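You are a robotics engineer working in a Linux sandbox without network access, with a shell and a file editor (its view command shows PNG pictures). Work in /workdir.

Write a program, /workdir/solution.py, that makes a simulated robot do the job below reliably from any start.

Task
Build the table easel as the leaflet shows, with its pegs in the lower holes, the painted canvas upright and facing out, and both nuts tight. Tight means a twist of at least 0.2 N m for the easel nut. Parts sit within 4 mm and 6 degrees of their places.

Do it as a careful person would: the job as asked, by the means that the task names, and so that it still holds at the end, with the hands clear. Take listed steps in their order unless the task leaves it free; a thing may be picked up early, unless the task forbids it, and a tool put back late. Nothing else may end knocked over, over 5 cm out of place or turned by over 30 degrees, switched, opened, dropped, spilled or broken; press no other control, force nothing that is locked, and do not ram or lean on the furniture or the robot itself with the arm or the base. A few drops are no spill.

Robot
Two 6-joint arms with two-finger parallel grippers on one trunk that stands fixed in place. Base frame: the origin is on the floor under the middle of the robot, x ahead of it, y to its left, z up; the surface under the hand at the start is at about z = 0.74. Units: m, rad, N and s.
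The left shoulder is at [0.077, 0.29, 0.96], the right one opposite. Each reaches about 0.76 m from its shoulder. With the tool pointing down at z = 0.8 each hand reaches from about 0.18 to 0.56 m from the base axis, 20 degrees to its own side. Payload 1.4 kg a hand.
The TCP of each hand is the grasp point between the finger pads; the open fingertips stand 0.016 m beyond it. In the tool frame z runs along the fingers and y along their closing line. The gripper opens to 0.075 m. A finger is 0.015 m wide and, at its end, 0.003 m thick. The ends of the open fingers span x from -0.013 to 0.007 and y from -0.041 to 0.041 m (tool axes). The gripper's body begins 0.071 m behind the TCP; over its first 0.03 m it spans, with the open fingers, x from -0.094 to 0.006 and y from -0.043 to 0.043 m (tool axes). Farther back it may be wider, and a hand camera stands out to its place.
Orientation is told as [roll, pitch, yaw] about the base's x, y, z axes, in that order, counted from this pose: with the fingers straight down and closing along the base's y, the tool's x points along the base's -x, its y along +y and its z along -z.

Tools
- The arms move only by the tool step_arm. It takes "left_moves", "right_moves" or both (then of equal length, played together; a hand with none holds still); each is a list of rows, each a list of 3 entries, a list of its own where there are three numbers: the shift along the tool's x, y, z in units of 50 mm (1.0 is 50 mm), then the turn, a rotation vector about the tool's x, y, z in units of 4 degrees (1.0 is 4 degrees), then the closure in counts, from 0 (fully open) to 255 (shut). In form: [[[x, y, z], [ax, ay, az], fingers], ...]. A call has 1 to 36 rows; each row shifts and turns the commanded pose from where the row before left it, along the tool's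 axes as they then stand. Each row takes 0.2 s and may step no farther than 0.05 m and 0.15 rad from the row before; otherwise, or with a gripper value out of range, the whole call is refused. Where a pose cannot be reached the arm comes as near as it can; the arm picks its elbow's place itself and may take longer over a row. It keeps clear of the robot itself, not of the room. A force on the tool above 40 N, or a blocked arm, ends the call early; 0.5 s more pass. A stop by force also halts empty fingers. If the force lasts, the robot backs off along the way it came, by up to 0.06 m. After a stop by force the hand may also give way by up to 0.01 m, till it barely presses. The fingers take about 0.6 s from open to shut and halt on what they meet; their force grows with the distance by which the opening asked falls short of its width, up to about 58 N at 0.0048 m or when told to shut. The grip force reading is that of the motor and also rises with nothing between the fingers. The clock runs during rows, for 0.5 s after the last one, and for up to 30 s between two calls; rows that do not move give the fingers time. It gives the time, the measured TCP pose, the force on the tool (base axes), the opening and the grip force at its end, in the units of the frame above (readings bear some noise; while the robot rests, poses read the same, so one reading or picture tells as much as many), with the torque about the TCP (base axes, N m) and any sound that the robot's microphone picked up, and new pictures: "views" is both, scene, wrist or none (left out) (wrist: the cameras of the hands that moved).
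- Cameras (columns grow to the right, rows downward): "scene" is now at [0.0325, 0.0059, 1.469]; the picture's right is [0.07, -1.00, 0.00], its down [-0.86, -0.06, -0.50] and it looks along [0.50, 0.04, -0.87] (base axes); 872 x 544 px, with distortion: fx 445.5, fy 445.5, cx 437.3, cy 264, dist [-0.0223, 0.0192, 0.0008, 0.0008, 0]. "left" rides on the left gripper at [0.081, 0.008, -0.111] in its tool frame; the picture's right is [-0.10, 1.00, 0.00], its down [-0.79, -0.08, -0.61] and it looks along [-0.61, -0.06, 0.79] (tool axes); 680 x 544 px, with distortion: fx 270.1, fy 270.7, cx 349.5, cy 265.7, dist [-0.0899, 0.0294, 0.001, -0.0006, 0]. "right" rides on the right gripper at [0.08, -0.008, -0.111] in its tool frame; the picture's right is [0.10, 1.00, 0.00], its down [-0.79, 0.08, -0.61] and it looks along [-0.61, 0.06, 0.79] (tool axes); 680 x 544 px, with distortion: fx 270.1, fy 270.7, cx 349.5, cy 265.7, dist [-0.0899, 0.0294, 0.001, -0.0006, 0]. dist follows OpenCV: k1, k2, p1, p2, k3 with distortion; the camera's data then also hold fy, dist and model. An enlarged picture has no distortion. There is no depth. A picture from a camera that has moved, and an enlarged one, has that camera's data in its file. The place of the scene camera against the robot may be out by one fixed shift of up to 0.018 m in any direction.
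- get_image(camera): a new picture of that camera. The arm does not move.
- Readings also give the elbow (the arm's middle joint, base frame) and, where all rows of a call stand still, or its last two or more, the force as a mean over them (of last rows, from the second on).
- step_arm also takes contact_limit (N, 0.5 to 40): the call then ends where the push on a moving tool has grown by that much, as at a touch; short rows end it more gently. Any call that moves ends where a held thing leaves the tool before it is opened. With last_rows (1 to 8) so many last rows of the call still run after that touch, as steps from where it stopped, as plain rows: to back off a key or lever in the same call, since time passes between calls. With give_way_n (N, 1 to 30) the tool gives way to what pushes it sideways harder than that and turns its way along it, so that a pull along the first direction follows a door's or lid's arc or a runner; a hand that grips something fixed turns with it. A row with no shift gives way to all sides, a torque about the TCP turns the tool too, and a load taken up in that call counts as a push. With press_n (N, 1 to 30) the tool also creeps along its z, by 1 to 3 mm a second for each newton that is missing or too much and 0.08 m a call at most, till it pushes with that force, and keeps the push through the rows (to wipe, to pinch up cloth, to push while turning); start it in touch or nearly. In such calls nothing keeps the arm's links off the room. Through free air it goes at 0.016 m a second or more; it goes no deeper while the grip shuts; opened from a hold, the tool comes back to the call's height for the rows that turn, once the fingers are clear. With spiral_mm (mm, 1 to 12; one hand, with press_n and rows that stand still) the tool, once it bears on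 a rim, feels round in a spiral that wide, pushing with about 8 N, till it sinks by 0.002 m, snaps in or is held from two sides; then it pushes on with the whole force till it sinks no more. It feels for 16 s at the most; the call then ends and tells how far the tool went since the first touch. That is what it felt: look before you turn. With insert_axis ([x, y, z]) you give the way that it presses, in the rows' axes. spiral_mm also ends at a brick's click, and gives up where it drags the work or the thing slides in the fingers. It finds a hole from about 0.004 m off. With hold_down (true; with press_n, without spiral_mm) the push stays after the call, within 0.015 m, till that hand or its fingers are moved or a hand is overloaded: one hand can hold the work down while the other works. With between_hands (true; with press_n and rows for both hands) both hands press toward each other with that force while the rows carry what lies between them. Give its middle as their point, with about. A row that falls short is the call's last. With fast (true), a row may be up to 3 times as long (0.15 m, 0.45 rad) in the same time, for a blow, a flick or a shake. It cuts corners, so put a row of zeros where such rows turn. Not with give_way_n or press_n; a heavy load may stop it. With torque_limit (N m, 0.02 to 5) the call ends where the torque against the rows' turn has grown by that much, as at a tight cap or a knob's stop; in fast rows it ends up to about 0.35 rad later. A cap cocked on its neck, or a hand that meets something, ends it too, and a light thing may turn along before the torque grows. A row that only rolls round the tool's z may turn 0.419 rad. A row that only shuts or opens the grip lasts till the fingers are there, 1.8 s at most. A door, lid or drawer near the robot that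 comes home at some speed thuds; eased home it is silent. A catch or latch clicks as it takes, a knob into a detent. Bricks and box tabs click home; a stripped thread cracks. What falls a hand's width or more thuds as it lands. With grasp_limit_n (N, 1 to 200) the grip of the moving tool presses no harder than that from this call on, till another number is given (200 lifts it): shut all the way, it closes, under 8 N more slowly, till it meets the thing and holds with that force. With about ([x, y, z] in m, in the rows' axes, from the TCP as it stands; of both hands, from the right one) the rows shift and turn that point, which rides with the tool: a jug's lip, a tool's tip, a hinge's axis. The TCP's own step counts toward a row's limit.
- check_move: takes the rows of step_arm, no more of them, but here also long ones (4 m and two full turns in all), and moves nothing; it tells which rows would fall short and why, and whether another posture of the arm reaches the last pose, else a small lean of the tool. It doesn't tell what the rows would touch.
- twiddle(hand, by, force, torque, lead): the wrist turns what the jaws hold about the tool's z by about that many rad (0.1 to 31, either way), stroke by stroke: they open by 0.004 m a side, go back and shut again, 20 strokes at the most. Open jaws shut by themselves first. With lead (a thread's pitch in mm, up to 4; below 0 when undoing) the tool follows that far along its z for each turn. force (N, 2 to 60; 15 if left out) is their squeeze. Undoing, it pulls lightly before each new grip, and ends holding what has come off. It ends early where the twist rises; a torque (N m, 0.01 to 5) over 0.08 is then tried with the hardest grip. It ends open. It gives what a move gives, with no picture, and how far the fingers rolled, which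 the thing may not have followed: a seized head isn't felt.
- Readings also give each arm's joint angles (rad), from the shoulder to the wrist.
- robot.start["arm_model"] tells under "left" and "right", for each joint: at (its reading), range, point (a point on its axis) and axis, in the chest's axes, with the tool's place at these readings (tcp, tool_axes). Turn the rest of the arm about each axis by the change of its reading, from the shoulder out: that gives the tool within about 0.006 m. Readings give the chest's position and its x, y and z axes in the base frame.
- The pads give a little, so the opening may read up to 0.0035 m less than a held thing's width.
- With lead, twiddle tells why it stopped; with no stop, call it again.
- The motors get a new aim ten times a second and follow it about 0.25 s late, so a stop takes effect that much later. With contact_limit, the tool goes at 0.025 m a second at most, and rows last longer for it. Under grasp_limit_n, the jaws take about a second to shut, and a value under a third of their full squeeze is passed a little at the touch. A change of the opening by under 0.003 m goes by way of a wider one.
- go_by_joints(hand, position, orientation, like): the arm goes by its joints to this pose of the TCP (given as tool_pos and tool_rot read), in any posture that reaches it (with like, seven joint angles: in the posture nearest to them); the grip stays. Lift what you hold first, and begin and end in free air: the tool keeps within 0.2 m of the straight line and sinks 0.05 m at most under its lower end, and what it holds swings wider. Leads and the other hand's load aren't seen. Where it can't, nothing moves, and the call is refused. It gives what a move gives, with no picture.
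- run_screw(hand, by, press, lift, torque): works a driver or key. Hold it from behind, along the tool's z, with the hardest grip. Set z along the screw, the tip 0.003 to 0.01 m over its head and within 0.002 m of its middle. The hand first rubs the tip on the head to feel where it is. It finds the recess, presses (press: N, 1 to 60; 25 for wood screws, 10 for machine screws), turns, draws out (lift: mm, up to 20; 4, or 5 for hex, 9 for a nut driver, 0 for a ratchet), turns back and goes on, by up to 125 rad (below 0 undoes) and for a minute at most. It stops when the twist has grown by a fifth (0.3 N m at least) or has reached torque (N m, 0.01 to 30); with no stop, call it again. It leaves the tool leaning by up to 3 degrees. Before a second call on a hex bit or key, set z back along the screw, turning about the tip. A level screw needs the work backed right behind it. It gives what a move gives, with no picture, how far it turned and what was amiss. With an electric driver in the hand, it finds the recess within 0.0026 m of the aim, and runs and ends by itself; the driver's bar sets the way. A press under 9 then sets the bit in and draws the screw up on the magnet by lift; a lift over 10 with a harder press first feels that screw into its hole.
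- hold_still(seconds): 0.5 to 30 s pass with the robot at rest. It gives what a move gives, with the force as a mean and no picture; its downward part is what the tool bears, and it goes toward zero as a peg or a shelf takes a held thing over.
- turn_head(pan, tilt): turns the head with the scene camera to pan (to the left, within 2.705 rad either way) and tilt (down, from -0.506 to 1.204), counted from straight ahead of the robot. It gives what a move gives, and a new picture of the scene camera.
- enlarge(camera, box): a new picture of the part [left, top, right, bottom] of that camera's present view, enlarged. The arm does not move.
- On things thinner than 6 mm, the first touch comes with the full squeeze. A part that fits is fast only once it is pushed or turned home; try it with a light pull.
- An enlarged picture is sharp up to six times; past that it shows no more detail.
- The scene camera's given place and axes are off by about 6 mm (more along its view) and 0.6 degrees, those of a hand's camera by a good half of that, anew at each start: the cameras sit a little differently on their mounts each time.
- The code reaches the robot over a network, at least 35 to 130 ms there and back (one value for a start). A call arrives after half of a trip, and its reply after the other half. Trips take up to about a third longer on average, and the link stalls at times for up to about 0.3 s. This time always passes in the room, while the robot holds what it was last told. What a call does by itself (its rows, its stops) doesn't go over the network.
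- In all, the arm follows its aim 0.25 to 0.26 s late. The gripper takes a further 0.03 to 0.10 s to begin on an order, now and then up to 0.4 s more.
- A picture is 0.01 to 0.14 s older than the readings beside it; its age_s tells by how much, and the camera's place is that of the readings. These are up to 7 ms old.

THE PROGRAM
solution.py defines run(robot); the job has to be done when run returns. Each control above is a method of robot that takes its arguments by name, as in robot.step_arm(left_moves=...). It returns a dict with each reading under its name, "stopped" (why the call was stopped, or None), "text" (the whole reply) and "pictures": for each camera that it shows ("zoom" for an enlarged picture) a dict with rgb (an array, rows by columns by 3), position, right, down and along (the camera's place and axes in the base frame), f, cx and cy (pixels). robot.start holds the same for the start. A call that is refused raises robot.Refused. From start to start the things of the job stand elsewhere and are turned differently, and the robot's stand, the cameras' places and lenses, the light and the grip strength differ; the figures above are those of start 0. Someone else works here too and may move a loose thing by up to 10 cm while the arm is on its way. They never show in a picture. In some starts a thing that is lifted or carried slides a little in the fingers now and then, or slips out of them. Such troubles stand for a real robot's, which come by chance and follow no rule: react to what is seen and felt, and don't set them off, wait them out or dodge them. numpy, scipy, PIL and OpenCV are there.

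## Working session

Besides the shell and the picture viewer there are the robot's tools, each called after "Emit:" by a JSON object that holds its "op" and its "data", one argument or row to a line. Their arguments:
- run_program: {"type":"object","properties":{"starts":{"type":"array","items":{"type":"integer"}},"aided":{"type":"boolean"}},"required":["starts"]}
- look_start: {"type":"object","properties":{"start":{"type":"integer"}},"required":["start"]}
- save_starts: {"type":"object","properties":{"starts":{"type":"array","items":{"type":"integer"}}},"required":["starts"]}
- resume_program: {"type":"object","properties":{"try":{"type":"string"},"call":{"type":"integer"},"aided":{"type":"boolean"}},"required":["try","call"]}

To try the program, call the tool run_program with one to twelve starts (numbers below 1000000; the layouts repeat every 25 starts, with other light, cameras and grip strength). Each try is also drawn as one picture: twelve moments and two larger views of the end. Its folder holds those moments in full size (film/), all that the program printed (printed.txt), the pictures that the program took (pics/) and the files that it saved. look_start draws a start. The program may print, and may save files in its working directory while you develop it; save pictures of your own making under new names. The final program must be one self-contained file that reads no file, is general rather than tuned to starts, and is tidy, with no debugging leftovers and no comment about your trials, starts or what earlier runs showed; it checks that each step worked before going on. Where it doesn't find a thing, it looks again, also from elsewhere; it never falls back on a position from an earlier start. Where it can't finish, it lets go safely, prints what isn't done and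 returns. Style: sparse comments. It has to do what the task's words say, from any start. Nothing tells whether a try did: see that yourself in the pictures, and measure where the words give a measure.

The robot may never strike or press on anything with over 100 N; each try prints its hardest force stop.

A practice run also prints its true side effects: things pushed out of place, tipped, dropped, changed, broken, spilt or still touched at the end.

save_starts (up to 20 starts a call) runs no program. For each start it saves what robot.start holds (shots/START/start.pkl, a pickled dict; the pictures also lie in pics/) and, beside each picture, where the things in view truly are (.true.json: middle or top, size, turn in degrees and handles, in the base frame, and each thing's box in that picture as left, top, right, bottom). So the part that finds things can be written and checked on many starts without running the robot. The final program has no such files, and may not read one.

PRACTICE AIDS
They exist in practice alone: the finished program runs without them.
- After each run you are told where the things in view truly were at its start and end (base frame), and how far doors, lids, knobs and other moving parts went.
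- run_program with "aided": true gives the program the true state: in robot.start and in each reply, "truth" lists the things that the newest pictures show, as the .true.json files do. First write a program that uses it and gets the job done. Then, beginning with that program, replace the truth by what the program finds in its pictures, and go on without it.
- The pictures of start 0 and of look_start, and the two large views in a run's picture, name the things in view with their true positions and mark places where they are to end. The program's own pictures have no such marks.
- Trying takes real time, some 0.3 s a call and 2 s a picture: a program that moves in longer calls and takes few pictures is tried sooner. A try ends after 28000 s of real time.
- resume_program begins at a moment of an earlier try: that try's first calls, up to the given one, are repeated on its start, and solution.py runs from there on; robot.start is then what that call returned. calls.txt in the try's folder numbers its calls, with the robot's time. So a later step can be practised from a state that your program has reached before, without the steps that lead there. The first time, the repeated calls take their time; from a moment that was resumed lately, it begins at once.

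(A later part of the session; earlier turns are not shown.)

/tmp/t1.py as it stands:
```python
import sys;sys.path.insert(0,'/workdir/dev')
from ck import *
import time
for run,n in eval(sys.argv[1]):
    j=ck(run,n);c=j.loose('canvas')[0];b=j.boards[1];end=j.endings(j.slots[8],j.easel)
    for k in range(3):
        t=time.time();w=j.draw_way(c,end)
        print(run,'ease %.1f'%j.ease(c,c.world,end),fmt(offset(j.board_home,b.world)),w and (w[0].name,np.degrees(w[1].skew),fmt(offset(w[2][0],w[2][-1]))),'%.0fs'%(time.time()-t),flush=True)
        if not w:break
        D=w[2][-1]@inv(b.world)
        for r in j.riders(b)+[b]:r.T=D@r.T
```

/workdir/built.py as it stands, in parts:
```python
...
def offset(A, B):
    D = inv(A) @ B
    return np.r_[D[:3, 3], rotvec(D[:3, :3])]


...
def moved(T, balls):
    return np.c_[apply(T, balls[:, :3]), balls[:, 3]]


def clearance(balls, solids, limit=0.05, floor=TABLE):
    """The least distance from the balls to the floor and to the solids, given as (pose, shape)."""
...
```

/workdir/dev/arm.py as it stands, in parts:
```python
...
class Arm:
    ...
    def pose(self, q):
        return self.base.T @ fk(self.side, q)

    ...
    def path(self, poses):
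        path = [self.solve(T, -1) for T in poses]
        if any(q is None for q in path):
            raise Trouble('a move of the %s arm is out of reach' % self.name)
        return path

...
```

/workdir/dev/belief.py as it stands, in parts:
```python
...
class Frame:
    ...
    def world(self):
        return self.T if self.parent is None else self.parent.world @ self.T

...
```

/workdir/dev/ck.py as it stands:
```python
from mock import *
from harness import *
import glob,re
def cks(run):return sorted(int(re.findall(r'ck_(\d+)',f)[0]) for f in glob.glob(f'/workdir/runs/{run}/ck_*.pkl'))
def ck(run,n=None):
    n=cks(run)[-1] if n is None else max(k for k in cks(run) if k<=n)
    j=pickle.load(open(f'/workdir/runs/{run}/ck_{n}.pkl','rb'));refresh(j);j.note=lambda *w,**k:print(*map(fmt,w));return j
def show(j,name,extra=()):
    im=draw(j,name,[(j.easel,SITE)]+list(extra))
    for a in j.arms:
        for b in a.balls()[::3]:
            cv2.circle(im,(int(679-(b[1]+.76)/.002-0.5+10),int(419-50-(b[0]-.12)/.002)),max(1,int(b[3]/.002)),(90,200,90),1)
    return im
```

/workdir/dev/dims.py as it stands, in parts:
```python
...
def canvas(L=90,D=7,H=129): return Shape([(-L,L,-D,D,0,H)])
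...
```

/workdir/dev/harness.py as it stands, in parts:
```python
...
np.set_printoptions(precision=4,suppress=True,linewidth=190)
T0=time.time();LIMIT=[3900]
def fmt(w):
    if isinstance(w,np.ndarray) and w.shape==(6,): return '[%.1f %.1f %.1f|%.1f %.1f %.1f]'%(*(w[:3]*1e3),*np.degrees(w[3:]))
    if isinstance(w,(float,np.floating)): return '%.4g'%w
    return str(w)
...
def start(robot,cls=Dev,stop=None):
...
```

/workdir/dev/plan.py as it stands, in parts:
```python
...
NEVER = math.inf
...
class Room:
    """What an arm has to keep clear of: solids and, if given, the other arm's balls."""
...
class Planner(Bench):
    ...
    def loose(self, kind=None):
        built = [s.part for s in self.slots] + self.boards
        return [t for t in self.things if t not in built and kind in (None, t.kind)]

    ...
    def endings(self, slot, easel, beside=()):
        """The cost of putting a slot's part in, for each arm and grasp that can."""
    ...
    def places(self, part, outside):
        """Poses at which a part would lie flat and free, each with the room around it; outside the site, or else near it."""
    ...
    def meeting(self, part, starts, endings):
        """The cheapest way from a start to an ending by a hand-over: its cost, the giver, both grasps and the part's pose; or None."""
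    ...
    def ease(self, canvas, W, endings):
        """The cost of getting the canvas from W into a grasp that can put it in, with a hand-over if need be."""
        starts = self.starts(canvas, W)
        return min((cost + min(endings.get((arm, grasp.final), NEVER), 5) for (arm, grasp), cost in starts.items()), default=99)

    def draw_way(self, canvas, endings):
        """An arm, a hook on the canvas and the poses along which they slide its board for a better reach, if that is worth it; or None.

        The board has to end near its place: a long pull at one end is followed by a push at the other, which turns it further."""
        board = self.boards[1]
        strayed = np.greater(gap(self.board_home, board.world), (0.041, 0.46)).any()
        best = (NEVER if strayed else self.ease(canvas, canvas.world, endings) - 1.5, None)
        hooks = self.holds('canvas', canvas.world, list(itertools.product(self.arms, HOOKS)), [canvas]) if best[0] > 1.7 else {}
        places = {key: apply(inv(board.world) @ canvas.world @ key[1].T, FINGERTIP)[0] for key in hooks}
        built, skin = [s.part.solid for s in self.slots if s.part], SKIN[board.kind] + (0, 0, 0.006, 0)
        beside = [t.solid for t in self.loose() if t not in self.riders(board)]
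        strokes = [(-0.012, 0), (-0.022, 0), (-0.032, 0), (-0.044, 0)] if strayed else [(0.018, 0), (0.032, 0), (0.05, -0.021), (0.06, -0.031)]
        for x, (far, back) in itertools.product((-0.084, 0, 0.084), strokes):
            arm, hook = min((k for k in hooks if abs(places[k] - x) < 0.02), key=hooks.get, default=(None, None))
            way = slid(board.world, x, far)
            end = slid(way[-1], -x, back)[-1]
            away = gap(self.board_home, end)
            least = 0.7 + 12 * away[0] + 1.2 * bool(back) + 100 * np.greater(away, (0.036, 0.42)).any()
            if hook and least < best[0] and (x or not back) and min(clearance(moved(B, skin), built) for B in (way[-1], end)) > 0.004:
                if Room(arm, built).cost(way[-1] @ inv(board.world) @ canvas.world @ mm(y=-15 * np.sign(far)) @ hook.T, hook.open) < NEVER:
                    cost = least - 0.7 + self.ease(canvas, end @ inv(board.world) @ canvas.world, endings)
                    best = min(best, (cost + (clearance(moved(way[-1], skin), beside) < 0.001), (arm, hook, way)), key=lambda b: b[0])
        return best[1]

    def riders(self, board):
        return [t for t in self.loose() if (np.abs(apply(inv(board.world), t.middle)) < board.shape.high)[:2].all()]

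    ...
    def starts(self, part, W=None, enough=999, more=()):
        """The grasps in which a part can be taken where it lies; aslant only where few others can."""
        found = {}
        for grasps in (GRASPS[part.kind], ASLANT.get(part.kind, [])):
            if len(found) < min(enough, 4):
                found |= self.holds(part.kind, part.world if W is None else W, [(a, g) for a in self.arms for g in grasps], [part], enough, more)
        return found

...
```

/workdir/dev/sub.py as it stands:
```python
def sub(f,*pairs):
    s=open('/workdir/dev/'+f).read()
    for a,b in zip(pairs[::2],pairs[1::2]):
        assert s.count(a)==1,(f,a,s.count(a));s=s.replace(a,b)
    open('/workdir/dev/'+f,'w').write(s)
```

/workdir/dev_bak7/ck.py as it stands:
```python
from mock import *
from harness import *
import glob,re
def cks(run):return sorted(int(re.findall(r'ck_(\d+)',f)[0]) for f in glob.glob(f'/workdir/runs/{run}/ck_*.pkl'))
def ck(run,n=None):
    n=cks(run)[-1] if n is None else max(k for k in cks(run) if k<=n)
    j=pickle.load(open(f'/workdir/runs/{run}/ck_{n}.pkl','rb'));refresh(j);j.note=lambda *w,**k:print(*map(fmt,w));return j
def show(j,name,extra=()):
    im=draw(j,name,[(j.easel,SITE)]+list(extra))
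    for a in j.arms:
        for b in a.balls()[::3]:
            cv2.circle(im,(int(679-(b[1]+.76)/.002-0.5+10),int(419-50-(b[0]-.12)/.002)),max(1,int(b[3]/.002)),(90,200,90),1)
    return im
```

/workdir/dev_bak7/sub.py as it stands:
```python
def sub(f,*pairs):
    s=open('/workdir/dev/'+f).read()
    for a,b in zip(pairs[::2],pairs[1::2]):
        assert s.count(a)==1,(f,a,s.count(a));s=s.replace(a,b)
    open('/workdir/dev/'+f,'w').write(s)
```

```bash
cd /workdir/dev; export OMP_NUM_THREADS=1 OPENBLAS_NUM_THREADS=1; cat > /tmp/e.py <<'E'
import sys;sys.path.insert(0,'/workdir/dev')
from sub import sub
sub('plan.py','''            arm, hook = min((k for k in hooks if abs(places[k] - x) < 0.02), key=hooks.get, default=(None, None))
''','','''            if hook and least < best[0] and (x or not back) and min(clearance(moved(B, skin), built) for B in (way[-1], end)) > 0.004:
                if Room(arm, built).cost(way[-1] @ inv(board.world) @ canvas.world @ mm(y=-15 * np.sign(far)) @ hook.T, hook.open) < NEVER:
                    cost = least - 0.7 + self.ease(canvas, end @ inv(board.world) @ canvas.world, endings)
                    best = min(best, (cost + (clearance(moved(way[-1], skin), beside) < 0.001), (arm, hook, way)), key=lambda b: b[0])
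''','''            if least > best[0] or (back and not x) or min(clearance(moved(B, skin), built) for B in (way[-1], end)) < 0.004:
                continue
            last = way[-1] @ inv(board.world) @ canvas.world @ mm(y=-15 * np.sign(far))
            for arm, hook in sorted((k for k in hooks if abs(places[k] - x) < 0.02), key=hooks.get):
                if Room(arm, built).cost(last @ hook.T, hook.open) < NEVER:
                    cost = least - 0.7 + self.ease(canvas, end @ inv(board.world) @ canvas.world, endings)
                    best = min(best, (cost + (clearance(moved(way[-1], skin), beside) < 0.001), (arm, hook, way)), key=lambda b: b[0])
                    break
''')
E
python /tmp/e.py; python /tmp/t1.py "[('040_start17',32),('040_start11',32)]" & python /tmp/t1.py "[('040_start10',33),('040_start6',32)]"; wait
```

```text
040_start17 ease 99.0 [0.1 0.2 0.0|-0.0 -0.0 0.0] ('right', np.float64(43.0), '[1.6 -60.2 0.0|0.0 0.0 -13.7]') 0s
040_start10 ease 99.0 [0.6 0.8 -0.0|-0.0 -0.0 -0.1] ('right', np.float64(36.0), '[-1.6 -60.2 0.0|0.0 0.0 13.7]') 1s
040_start17 ease 7.1 [1.7 -60.0 0.0|-0.0 -0.0 -13.7] ('right', np.float64(43.0), '[-1.5 44.2 -0.0|0.0 0.0 -8.0]') 2s
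040_start10 ease 2.7 [-1.1 -59.4 -0.0|-0.0 -0.0 13.6] ('right', np.float64(36.0), '[1.5 44.2 -0.0|0.0 0.0 8.0]') 2s
040_start10 ease 2.6 [-10.0 -16.2 -0.0|-0.0 -0.0 21.6] None 0s
040_start17 ease 7.2 [10.7 -16.7 0.0|-0.0 -0.0 -21.7] None 1s
040_start11 ease 99.0 [0.0 0.5 -0.0|-0.0 -0.0 0.0] ('right', np.float64(36.0), '[-1.6 -60.2 -0.0|0.0 -0.0 13.7]') 1s
040_start11 ease 2.7 [-1.6 -59.7 -0.0|-0.0 -0.0 13.7] ('right', np.float64(36.0), '[1.5 44.2 0.0|0.0 -0.0 8.0]') 1s
040_start11 ease 2.7 [-10.6 -16.4 -0.0|-0.0 -0.0 21.7] None 0s
040_start6 ease 99.0 [0.5 0.5 -0.1|-0.0 -0.0 -0.3] ('right', np.float64(29.000000000000004), '[-1.6 -60.2 0.0|0.0 -0.0 13.7]') 4s
040_start6 ease 1.5 [-1.4 -59.7 -0.1|-0.0 -0.0 13.4] ('right', np.float64(14.999999999999998), '[1.6 32.1 -0.0|0.0 -0.0 5.8]') 6s
040_start6 ease 2.5 [-7.3 -28.1 -0.1|-0.0 -0.0 19.2] None 1s
```

Emit:
{"op": "run_program", "data": {
  "starts": [17,11,10,6,15]
}}

```text
start 17: the program ran to its end; ended at 164 s after 96 calls; force stops 0; side effects: none; picture: runs/041_start17/film.png
truly, at the start (base frame, m): easel cross rail middle [0.499, 0.189, 0.749], turned 46.0 degrees; easel foot middle [0.665, 0.132, 0.766], turned -7.0 degrees; easel upright middle [0.455, 0.425, 0.76], turned 0.0 degrees; ledge peg middle [0.489, -0.175, 0.752], turned -88.0 degrees; easel foot middle [0.524, -0.017, 0.772], turned -144.0 degrees; easel upright middle [0.505, 0.425, 0.76], turned 0.0 degrees; ledge peg middle [0.491, -0.23, 0.752], turned -88.0 degrees; easel ledge middle [0.583, 0.387, 0.764], turned -74.0 degrees; painted canvas middle [0.719, -0.138, 0.81], turned -88.0 degrees; easel head rail middle [0.736, 0.415, 0.756], turned -25.0 degrees; easel nut middle [0.402, -0.155, 0.747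], turned -67.0 degrees; easel nut middle [0.523, -0.3, 0.747], turned -79.0 degrees; canvas board middle [0.601, -0.142, 0.758], turned -88.0 degrees; upright board middle [0.58, 0.425, 0.747], turned -90.0 degrees
truly, at the end (base frame, m): easel cross rail middle [0.499, 0.189, 0.749], turned 46.0 degrees; easel foot middle [0.665, 0.132, 0.766], turned -7.0 degrees; easel upright middle [0.455, 0.425, 0.76], turned 0.0 degrees; ledge peg middle [0.459, -0.154, 0.753], turned -104.0 degrees; easel foot middle [0.535, -0.008, 0.771], turned -147.0 degrees; easel upright middle [0.505, 0.425, 0.76], turned 0.0 degrees; ledge peg middle [0.444, -0.207, 0.753], turned -105.0 degrees; easel ledge middle [0.583, 0.387, 0.764], turned -74.0 degrees; painted canvas middle [0.691, -0.182, 0.81], turned -104.0 degrees; easel head rail middle [0.736, 0.415, 0.756], turned -25.0 degrees; easel nut middle [0.383, -0.151, 0.747], turned -56.0 degrees; easel nut middle [0.523, -0.3, 0.747], turned -79.0 degrees; green rag middle [0.523, -0.593, 0.758], its own corners [[0.456, -0.654, 0.743], [0.492, -0.582, 0.741], [0.553, -0.465, 0.741], [0.514, -0.64, 0.744]], 27% lying open
end 96 152 s sim, 224 s real

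start 11: the program ran to its end; ended at 178 s after 94 calls; force stops 0; side effects: easel canvas is still touched; picture: runs/041_start11/film.png
truly, at the start (base frame, m): easel cross rail middle [0.551, 0.124, 0.749], turned 165.0 degrees; easel foot middle [0.507, -0.013, 0.769], turned 56.0 degrees; easel upright middle [0.448, 0.344, 0.76], turned 5.0 degrees; ledge peg middle [0.467, -0.225, 0.752], turned -90.0 degrees; easel foot middle [0.543, -0.369, 0.766], turned -87.0 degrees; easel upright middle [0.498, 0.349, 0.76], turned 5.0 degrees; ledge peg middle [0.467, -0.28, 0.752], turned -90.0 degrees; easel ledge middle [0.576, 0.355, 0.764], turned -85.0 degrees; painted canvas middle [0.698, -0.195, 0.81], turned -90.0 degrees; easel head rail middle [0.735, 0.326, 0.756], turned -178.0 degrees; easel nut middle [0.632, 0.037, 0.747], turned -71.0 degrees; green rag middle [0.523, -0.643, 0.758], its own corners [[0.456, -0.705, 0.743], [0.492, -0.633, 0.741], [0.552, -0.515, 0.741], [0.513, -0.69, 0.744]], 27% lying open; upright board middle [0.573, 0.355, 0.747], turned -85.0 degrees
truly, at the end (base frame, m): easel cross rail middle [0.551, 0.124, 0.749], turned 165.0 degrees; easel foot middle [0.466, 0.003, 0.766], turned 45.0 degrees; easel upright middle [0.448, 0.344, 0.76], turned 5.0 degrees; ledge peg middle [0.476, -0.259, 0.753], turned -68.0 degrees; easel foot middle [0.543, -0.369, 0.766], turned -87.0 degrees; easel upright middle [0.498, 0.349, 0.76], turned 5.0 degrees; ledge peg middle [0.497, -0.31, 0.753], turned -68.0 degrees; easel ledge middle [0.576, 0.355, 0.764], turned -85.0 degrees; painted canvas middle [0.678, -0.145, 0.835], turned -68.0 degrees; easel head rail middle [0.735, 0.326, 0.756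], turned -178.0 degrees; easel nut middle [0.632, 0.037, 0.747], turned -71.0 degrees; easel nut middle [0.768, -0.199, 0.747], turned 12.0 degrees; canvas board middle [0.57, -0.188, 0.758], turned -68.0 degrees; table easel leaflet middle [0.969, 0.104, 0.873], turned -83.0 degrees; upright board middle [0.573, 0.355, 0.747], turned -85.0 degrees
end 94 178 s sim, 222 s real

start 10: the program ran to its end; ended at 182 s after 101 calls; force stops 0; side effects: easel canvas is still touched; picture: runs/041_start10/film.png
truly, at the start (base frame, m): easel cross rail middle [0.771, -0.126, 0.749], turned -93.0 degrees; easel foot middle [0.468, -0.056, 0.769], turned -142.0 degrees; easel upright middle [0.443, 0.295, 0.76], turned 2.0 degrees; ledge peg middle [0.467, -0.275, 0.752], turned -90.0 degrees; easel foot middle [0.532, -0.215, 0.772], turned -90.0 degrees; easel upright middle [0.493, 0.297, 0.76], turned 2.0 degrees; ledge peg middle [0.467, -0.33, 0.752], turned -90.0 degrees; easel ledge middle [0.564, 0.213, 0.762], turned 106.0 degrees; painted canvas middle [0.698, -0.245, 0.81], turned -90.0 degrees; easel head rail middle [0.7, 0.347, 0.758], turned 48.0 degrees; easel nut middle [0.536, 0.064, 0.747], turned 145.0 degrees; easel nut middle [0.49, -0.44, 0.747], turned -161.0 degrees; upright board middle [0.568, 0.299, 0.747], turned -88.0 degrees; green rag middle [0.523, -0.693, 0.758], its own corners [[0.456, -0.755, 0.743], [0.492, -0.683, 0.741], [0.552, -0.565, 0.741], [0.513, -0.74, 0.744]], 27% lying open
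truly, at the end (base frame, m): easel cross rail middle [0.771, -0.126, 0.749], turned -93.0 degrees; easel foot middle [0.442, -0.061, 0.769], turned -158.0 degrees; easel upright middle [0.443, 0.295, 0.76], turned 2.0 degrees; ledge peg middle [0.477, -0.297, 0.753], turned -69.0 degrees; easel foot middle [0.517, -0.217, 0.772], turned -69.0 degrees; easel upright middle [0.493, 0.297, 0.76], turned 2.0 degrees; ledge peg middle [0.497, -0.349, 0.753], turned -69.0 degrees; easel ledge middle [0.564, 0.213, 0.762], turned 106.0 degrees; painted canvas middle [0.677, -0.181, 0.836], turned -68.0 degrees; easel head rail middle [0.7, 0.347, 0.758], turned 48.0 degrees; easel nut middle [0.536, 0.064, 0.747], turned 145.0 degrees; easel nut middle [0.49, -0.44, 0.747], turned -161.0 degrees; canvas board middle [0.572, -0.228, 0.758], turned -69.0 degrees; table easel leaflet middle [0.95, 0.049, 0.873], turned -94.0 degrees; upright board middle [0.568, 0.299, 0.747], turned -88.0 degrees
end 101 182 s sim, 227 s real

start 6: the program ran to its end; ended at 183 s after 98 calls; force stops 0; side effects: easel canvas is still touched; picture: runs/041_start6/film.png
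truly, at the start (base frame, m): easel cross rail middle [0.459, -0.067, 0.749], turned -85.0 degrees; easel foot middle [0.661, -0.069, 0.766], turned -29.0 degrees; easel upright middle [0.417, 0.214, 0.76], turned -3.0 degrees; ledge peg middle [0.417, -0.375, 0.752], turned -90.0 degrees; easel foot middle [0.556, -0.567, 0.766], turned 90.0 degrees; easel upright middle [0.467, 0.212, 0.76], turned -3.0 degrees; ledge peg middle [0.417, -0.43, 0.752], turned -90.0 degrees; easel ledge middle [0.533, -0.023, 0.75], turned 91.0 degrees; painted canvas middle [0.648, -0.345, 0.81], turned -90.0 degrees; easel head rail middle [0.709, 0.147, 0.755], turned 105.0 degrees; easel nut middle [0.529, -0.169, 0.747], turned 128.0 degrees; easel nut middle [0.529, -0.25, 0.753], turned 140.0 degrees; green rag middle [0.473, -0.793, 0.758], its own corners [[0.406, -0.855, 0.743], [0.442, -0.783, 0.741], [0.502, -0.665, 0.741], [0.463, -0.84, 0.744]], 27% lying open; upright board middle [0.542, 0.208, 0.747], turned -93.0 degrees
truly, at the end (base frame, m): easel cross rail middle [0.459, -0.067, 0.749], turned -85.0 degrees; easel foot middle [0.661, -0.069, 0.766], turned -29.0 degrees; easel upright middle [0.417, 0.214, 0.76], turned -3.0 degrees; ledge peg middle [0.398, -0.405, 0.753], turned -71.0 degrees; easel foot middle [0.556, -0.567, 0.766], turned 90.0 degrees; easel upright middle [0.467, 0.212, 0.76], turned -3.0 degrees; ledge peg middle [0.415, -0.457, 0.753], turned -72.0 degrees; easel ledge middle [0.533, -0.023, 0.75], turned 91.0 degrees; painted canvas middle [0.602, -0.304, 0.831], turned -72.0 degrees; easel head rail middle [0.709, 0.147, 0.755], turned 105.0 degrees; easel nut middle [0.529, -0.169, 0.747], turned 128.0 degrees; easel nut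 middle [0.465, -0.251, 0.753], turned 158.0 degrees; canvas board middle [0.497, -0.341, 0.758], turned -72.0 degrees; table easel leaflet middle [0.912, -0.083, 0.873], turned -90.0 degrees
end 98 183 s sim, 219 s real

start 15: the program ran to its end; ended at 189 s after 91 calls; force stops 0; side effects: easel canvas is still touched; picture: runs/041_start15/film.png
truly, at the start (base frame, m): easel cross rail middle [0.491, 0.084, 0.749], turned 153.0 degrees; easel foot middle [0.444, -0.11, 0.772], turned -91.0 degrees; easel upright middle [0.341, 0.376, 0.76], turned -2.0 degrees; ledge peg middle [0.376, -0.234, 0.752], turned -91.0 degrees; easel foot middle [0.462, -0.397, 0.769], turned -158.0 degrees; easel upright middle [0.391, 0.374, 0.76], turned -2.0 degrees; ledge peg middle [0.375, -0.289, 0.752], turned -91.0 degrees; easel ledge middle [0.539, 0.367, 0.765], turned 115.0 degrees; painted canvas middle [0.608, -0.209, 0.81], turned -91.0 degrees; easel head rail middle [0.549, 0.227, 0.75], turned 3.0 degrees; easel nut middle [0.301, -0.339, 0.747], turned 44.0 degrees; easel nut middle [0.36, 0.059, 0.747], turned 22.0 degrees; canvas board middle [0.49, -0.207, 0.758], turned -91.0 degrees; upright board middle [0.466, 0.371, 0.747], turned -92.0 degrees
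truly, at the end (base frame, m): easel cross rail middle [0.491, 0.084, 0.749], turned 153.0 degrees; easel foot middle [0.399, -0.114, 0.772], turned -84.0 degrees; easel upright middle [0.341, 0.376, 0.76], turned -2.0 degrees; ledge peg middle [0.346, -0.245, 0.752], turned -84.0 degrees; easel foot middle [0.451, -0.398, 0.769], turned -151.0 degrees; easel upright middle [0.391, 0.374, 0.76], turned -2.0 degrees; ledge peg middle [0.352, -0.3, 0.753], turned -84.0 degrees; easel ledge middle [0.539, 0.367, 0.765], turned 115.0 degrees; painted canvas middle [0.574, -0.191, 0.849], turned -84.0 degrees; easel head rail middle [0.549, 0.227, 0.75], turned 3.0 degrees; easel nut middle [0.301, -0.339, 0.747], turned 44.0 degrees; easel nut middle [0.36, 0.059, 0.747], turned 22.0 degrees; canvas board middle [0.455, -0.204, 0.758], turned -84.0 degrees; table easel leaflet middle [0.84, 0.11, 0.873], turned -104.0 degrees; green rag middle [0.423, -0.643, 0.758], its own corners [[0.356, -0.705, 0.743], [0.392, -0.633, 0.741], [0.452, -0.515, 0.741], [0.413, -0.69, 0.744]], 27% lying open
end 91 188 s sim, 238 s real
```

```bash
cd /workdir/runs; for s in 17 11 10 6 15; do echo "== $s"; sed -n '/MARK ready/,$p' 041_start$s/log.txt | cut -c1-200; done
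```

```text
== 17
32 74s MARK ready 10:47:40 cpu 13 rss 227
41 91s take canvas [0.6 0.6 0.2|-0.1 0.1 -0.2]
42 94s drawn right 43 [1.6 -60.2 -0.0|-0.0 0.0 -13.7] [-1.2 3.2 1.2|-0.4 -0.1 0.3]
45 97s board [8.1 -53.7 -0.0|0.0 0.0 -11.6]
54 108s found [('foot', array([ 0.4929, -0.0135,  0.7715])), ('nut', array([ 0.3784, -0.1516,  0.7474]))] missing []
64 132s take canvas [0.2 -0.2 -0.2|-0.0 0.2 -0.0]
65 135s drawn right 43 [-1.4 22.1 0.0|-0.0 0.0 -4.0] [2.4 5.6 -3.1|-0.8 0.4 0.4]
69 138s board [9.1 -25.1 -0.1|0.0 0.0 -16.2]
78 152s found [('foot', array([ 0.5302, -0.0078,  0.7712]))] missing []
78 152s TROUBLE no grasp was found for the canvas
84 152s TROUBLE no grasp was found for the canvas
90 152s TROUBLE no grasp was found for the canvas
== 11
32 71s MARK ready 10:47:36 cpu 13 rss 227
43 92s take canvas [-0.1 0.1 -0.4|0.1 0.0 0.1]
44 95s drawn right 36 [-1.6 -60.2 0.0|0.0 0.0 13.7] [1.2 5.2 2.8|-0.7 -0.1 0.7]
47 98s board [-1.5 -62.0 -0.0|-0.0 -0.0 12.2]
56 110s found [('foot', array([ 0.4745, -0.0054,  0.7688])), ('nut', array([ 0.7752, -0.2112,  0.7471]))] missing []
63 130s take canvas [0.6 0.7 -0.7|-0.1 -0.0 -0.1]
64 133s drawn right 36 [1.5 44.2 0.0|0.0 -0.0 8.0] [-4.0 5.4 -0.9|-1.0 -0.7 0.2]
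67 135s board [-7.8 -11.9 -0.0|0.0 -0.0 22.2]
76 147s found [('foot', array([ 0.4734, -0.0067,  0.7663]))] missing []
76 147s fetch canvas left 2.715 5 [-0.0925  0.      0.1139] [ 0.9397  0.     -0.342 ]
89 173s take canvas [-0.9 0.6 0.8|-0.0 0.1 -0.0]
91 175s width 0.0135 0.014
94 178s feel 0.5 [-2.1 -0.2 1.2|-0.5 -1.5 0.2]
94 178s HOLDS left
94 178s MARK holds 10:49:42 cpu 24 rss 275
== 10
33 71s MARK ready 10:47:35 cpu 13 rss 227
43 90s take canvas [-0.9 1.1 -0.0|-0.3 -0.0 0.1]
44 93s drawn right 36 [-1.6 -60.2 0.0|0.0 0.0 13.7] [-0.5 -1.6 0.9|0.2 -0.2 -0.2]
47 95s board [-3.9 -56.8 -0.0|-0.0 -0.0 11.4]
56 106s found [('foot', array([ 0.419 , -0.0656,  0.7695])), ('rail', array([ 0.7647, -0.131 ,  0.7495]))] missing []
66 128s take canvas [0.4 0.1 0.1|0.0 0.1 -0.1]
67 131s drawn right 36 [1.5 44.2 -0.0|0.0 0.0 8.0] [-2.2 3.5 -1.0|-0.7 -0.5 0.6]
71 134s board [-14.3 -6.1 -0.0|-0.0 0.0 20.3]
80 146s found [('foot', array([ 0.437 , -0.0648,  0.7692]))] missing []
80 146s fetch canvas left 3.347 3 [-0.0925  0.0004  0.1139] [ 0.9397  0.0417 -0.3395]
93 172s take canvas [-0.3 0.4 -0.5|-0.0 0.0 -0.0]
96 175s width 0.0147 0.014
97 179s leant 7 3.5 0 0.014 [-11.4 2.5 0.3|-0.5 -1.5 1.0]
100 182s width 0.0134 0.014
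101 182s feel 0.5 [-1.1 -0.6 -0.7|0.1 6.3 -0.3]
101 182s HOLDS left
101 182s MARK holds 10:49:44 cpu 26 rss 275
== 6
32 70s MARK ready 10:47:52 cpu 13 rss 227
42 92s take canvas [0.2 -0.6 -0.5|0.0 -0.1 -0.0]
43 94s drawn right 29 [-1.6 -60.2 -0.0|-0.0 0.0 13.7] [0.5 3.6 2.8|-0.9 -0.3 0.6]
46 97s board [-5.7 -63.1 -0.0|0.0 -0.0 11.9]
63 130s take canvas [-0.1 0.4 0.9|-0.1 0.0 0.0]
64 133s drawn right 15 [1.6 32.1 -0.0|-0.0 0.0 5.8] [2.0 -10.0 -6.0|1.9 0.0 0.2]
68 136s board [-9.1 -24.9 -0.0|0.0 -0.0 19.0]
77 148s fetch canvas right 2.79 15 [-0.0066 -0.0005  0.1194] [ 0.5     0.1801 -0.8471]
90 172s take canvas [-0.2 0.1 -0.4|-0.0 0.0 0.0]
93 175s width 0.018 0.014
94 179s leant 12 7 0 0.0147 [2.9 9.0 5.9|-1.7 -0.0 0.6]
97 183s width 0.0134 0.014
98 183s feel 0.5 [2.0 -0.1 1.8|0.9 -6.9 0.4]
98 183s HOLDS right
98 183s MARK holds 10:50:05 cpu 30 rss 275
== 15
33 72s MARK ready 10:47:42 cpu 13 rss 227
43 102s take canvas [-0.5 -1.0 -0.7|0.3 -0.0 -0.0]
44 105s drawn right 15 [-2.4 -32.1 0.0|0.0 0.0 7.3] [-1.7 -5.8 5.5|1.4 -0.1 0.5]
47 108s board [-1.3 -34.0 -0.0|0.0 -0.0 7.1]
56 119s found [('foot', array([ 0.4533, -0.4004,  0.7693]))] missing []
56 119s fetch canvas left 2.249 11 [-0.0924  0.      0.1154] [ 0.866  0.    -0.5  ]
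67 146s take canvas [4.7 -2.2 0.3|0.4 0.5 -0.7]
68 148s TROUBLE the fingers did not get around the canvas
77 161s fetch canvas left 2.591 13 [-0.0925  0.      0.1139] [ 0.9397  0.     -0.342 ]
87 185s take canvas [-0.2 -0.8 0.0|-0.1 0.2 0.1]
89 186s width 0.0133 0.014
91 188s feel 0.5 [1.7 0.5 -0.8|0.1 1.1 -0.5]
91 188s HOLDS left
91 188s MARK holds 10:50:00 cpu 37 rss 275
```

```bash
cd /workdir/dev; export OMP_NUM_THREADS=1 OPENBLAS_NUM_THREADS=1; cat > /tmp/e.py <<'E'
import sys;sys.path.insert(0,'/workdir/dev')
from sub import sub
sub('plan.py','''        strokes = [(-0.012, 0), (-0.022, 0), (-0.032, 0), (-0.044, 0)] if strayed else [(0.018, 0), (0.032, 0), (0.05, -0.021), (0.06, -0.031)]
''','''        drawn = -offset(self.board_home, board.world)[1]
        strokes = [(far, 0) for far in (-0.012, -0.022, -0.032, -0.044) if drawn + far > 0.005]
        strokes += [(far, min(0, 0.0321 - drawn - far)) for far in (0.01, 0.02, 0.03, 0.046, 0.06) if not strayed]
''','1.2 * bool(back)','1.2 * (back < -0.003)','(back and not x)','(back < 0 and not x)')
E
python /tmp/e.py; python /tmp/t1.py "[('040_start17',32),('040_start11',32)]" & python /tmp/t1.py "[('040_start10',33),('040_start6',32)]"; wait
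cat > /tmp/t2.py <<'E'
import sys;sys.path.insert(0,'/workdir/dev')
from ck import *
j=ck('041_start17',32);c=j.loose('canvas')[0];b=j.boards[1];end=j.endings(j.slots[8],j.easel)
D=b.world@mm(9.1,-25.1)@pose(rz(np.radians(-16.2)))@inv(b.world)
for k in range(4):
    for r in j.riders(b)+[b]:r.T=D@r.T
    w=j.draw_way(c,end)
    print('ease %.1f'%j.ease(c,c.world,end),fmt(offset(j.board_home,b.world)),w and (w[0].name,np.degrees(w[1].skew),fmt(offset(w[2][0],w[2][-1]))))
    if not w:break
    D=w[2][-1]@inv(b.world)
print(j.meeting(c,j.starts(c),end))
E
python /tmp/t2.py
```

```text
040_start17 ease 99.0 [0.1 0.2 0.0|-0.0 -0.0 0.0] ('right', np.float64(43.0), '[1.6 -60.2 0.0|0.0 0.0 -13.7]') 0s
040_start10 ease 99.0 [0.6 0.8 -0.0|-0.0 -0.0 -0.1] ('right', np.float64(36.0), '[-1.6 -60.2 0.0|0.0 0.0 13.7]') 1s
040_start17 ease 7.1 [1.7 -60.0 0.0|-0.0 -0.0 -13.7] ('right', np.float64(43.0), '[-1.5 44.2 -0.0|0.0 0.0 -8.0]') 2s
040_start10 ease 2.7 [-1.1 -59.4 -0.0|-0.0 -0.0 13.6] ('right', np.float64(36.0), '[1.5 44.2 -0.0|0.0 0.0 8.0]') 2s
040_start10 ease 2.6 [-10.0 -16.2 -0.0|-0.0 -0.0 21.6] None 0s
040_start17 ease 7.2 [10.7 -16.7 0.0|-0.0 -0.0 -21.7] ('right', np.float64(14.999999999999998), '[1.1 -10.0 0.0|0.0 0.0 -2.3]') 2s
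040_start11 ease 99.0 [0.0 0.5 -0.0|-0.0 -0.0 0.0] ('right', np.float64(36.0), '[-1.6 -60.2 -0.0|0.0 -0.0 13.7]') 1s
040_start11 ease 2.7 [-1.6 -59.7 -0.0|-0.0 -0.0 13.7] ('right', np.float64(36.0), '[1.5 44.2 0.0|0.0 -0.0 8.0]') 2s
040_start11 ease 2.7 [-10.6 -16.4 -0.0|-0.0 -0.0 21.7] None 0s
040_start6 ease 99.0 [0.5 0.5 -0.1|-0.0 -0.0 -0.3] ('right', np.float64(29.000000000000004), '[-1.6 -60.2 0.0|0.0 -0.0 13.7]') 4s
040_start6 ease 1.5 [-1.4 -59.7 -0.1|-0.0 -0.0 13.4] ('right', np.float64(14.999999999999998), '[1.6 32.1 -0.0|0.0 -0.0 5.8]') 7s
040_start6 ease 2.5 [-7.3 -28.1 -0.1|-0.0 -0.0 19.2] None 1s
ease 99.0 [9.1 -25.1 -0.0|-0.0 -0.0 -16.2] ('right', np.float64(22.0), '[1.9 -20.1 -0.0|-0.0 0.0 -4.6]')
ease 5.8 [5.4 -44.9 -0.0|-0.0 -0.0 -20.8] ('right', np.float64(43.0), '[-0.9 12.0 0.0|-0.0 0.0 -2.2]')
ease 5.4 [8.7 -33.3 -0.0|-0.0 -0.0 -23.0] None
(np.float64(4.148556057490728), <arm.Arm object at 0x7f5c05a27b10>, <plan.Grasp object at 0x7f5c03554f50>, <plan.Grasp object at 0x7f5c056050d0>, array([[ 0.3566,  0.9042, -0.235 ,  0.2748],
       [-0.9343,  0.3451, -0.0897, -0.0046],
       [ 0.    ,  0.2515,  0.9679,  0.8367],
       [ 0.    ,  0.    ,  0.    ,  1.    ]]))
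```

```bash
cd /workdir; cp -r dev dev_bak8; sed -i 's/LIMIT=\[3900\]/LIMIT=[3600]/' dev/harness.py; cat > solution.py <<'E'
import sys;sys.path.insert(0,'/workdir/dev')
from harness import *
def run(robot): start(robot)
E
cd dev; export OMP_NUM_THREADS=1 OPENBLAS_NUM_THREADS=1; timeout 100 python fake.py "[17]" | cut -c1-400 & timeout 100 python fake.py "[3]" | cut -c1-400; wait; python build.py; df -h /workdir | tail -1
```

```text
17 OK 43s 0.51 0.15 30 drag foot L 5|as foot R 8.994 slant|as foot L 6.267|as foot L 3.454|as foot R 2.993|as ledge L 4.424|fetch meeting R 8.228|leant 7 3.5 0|as nut R 3.465|twirl L|span 2.1|drag nut R 3|twirl L|span 2.6
3 OK 53s 0.43 0.11 25 as foot L 4.34|as foot L 2.877|drag nut L 3|as nut L 3.866|as rail L 3.689 slant|as ledge L 4.321|fetch canvas L 2.303|twirl L|span 2.5|twirl L|span 3.3
twice [] unused []
unused def __len__
unused in __init__ {'rows'}
unused def lay_rail
unused in lay_foot {'slot'}
unused def lay_peg
unused in lay_canvas {'slot'}
unused def lay_nut
attr rgb
attr prior
attr force
2973 lines 150 wide
/dev/vda        252G   25G   57G  31% /
```

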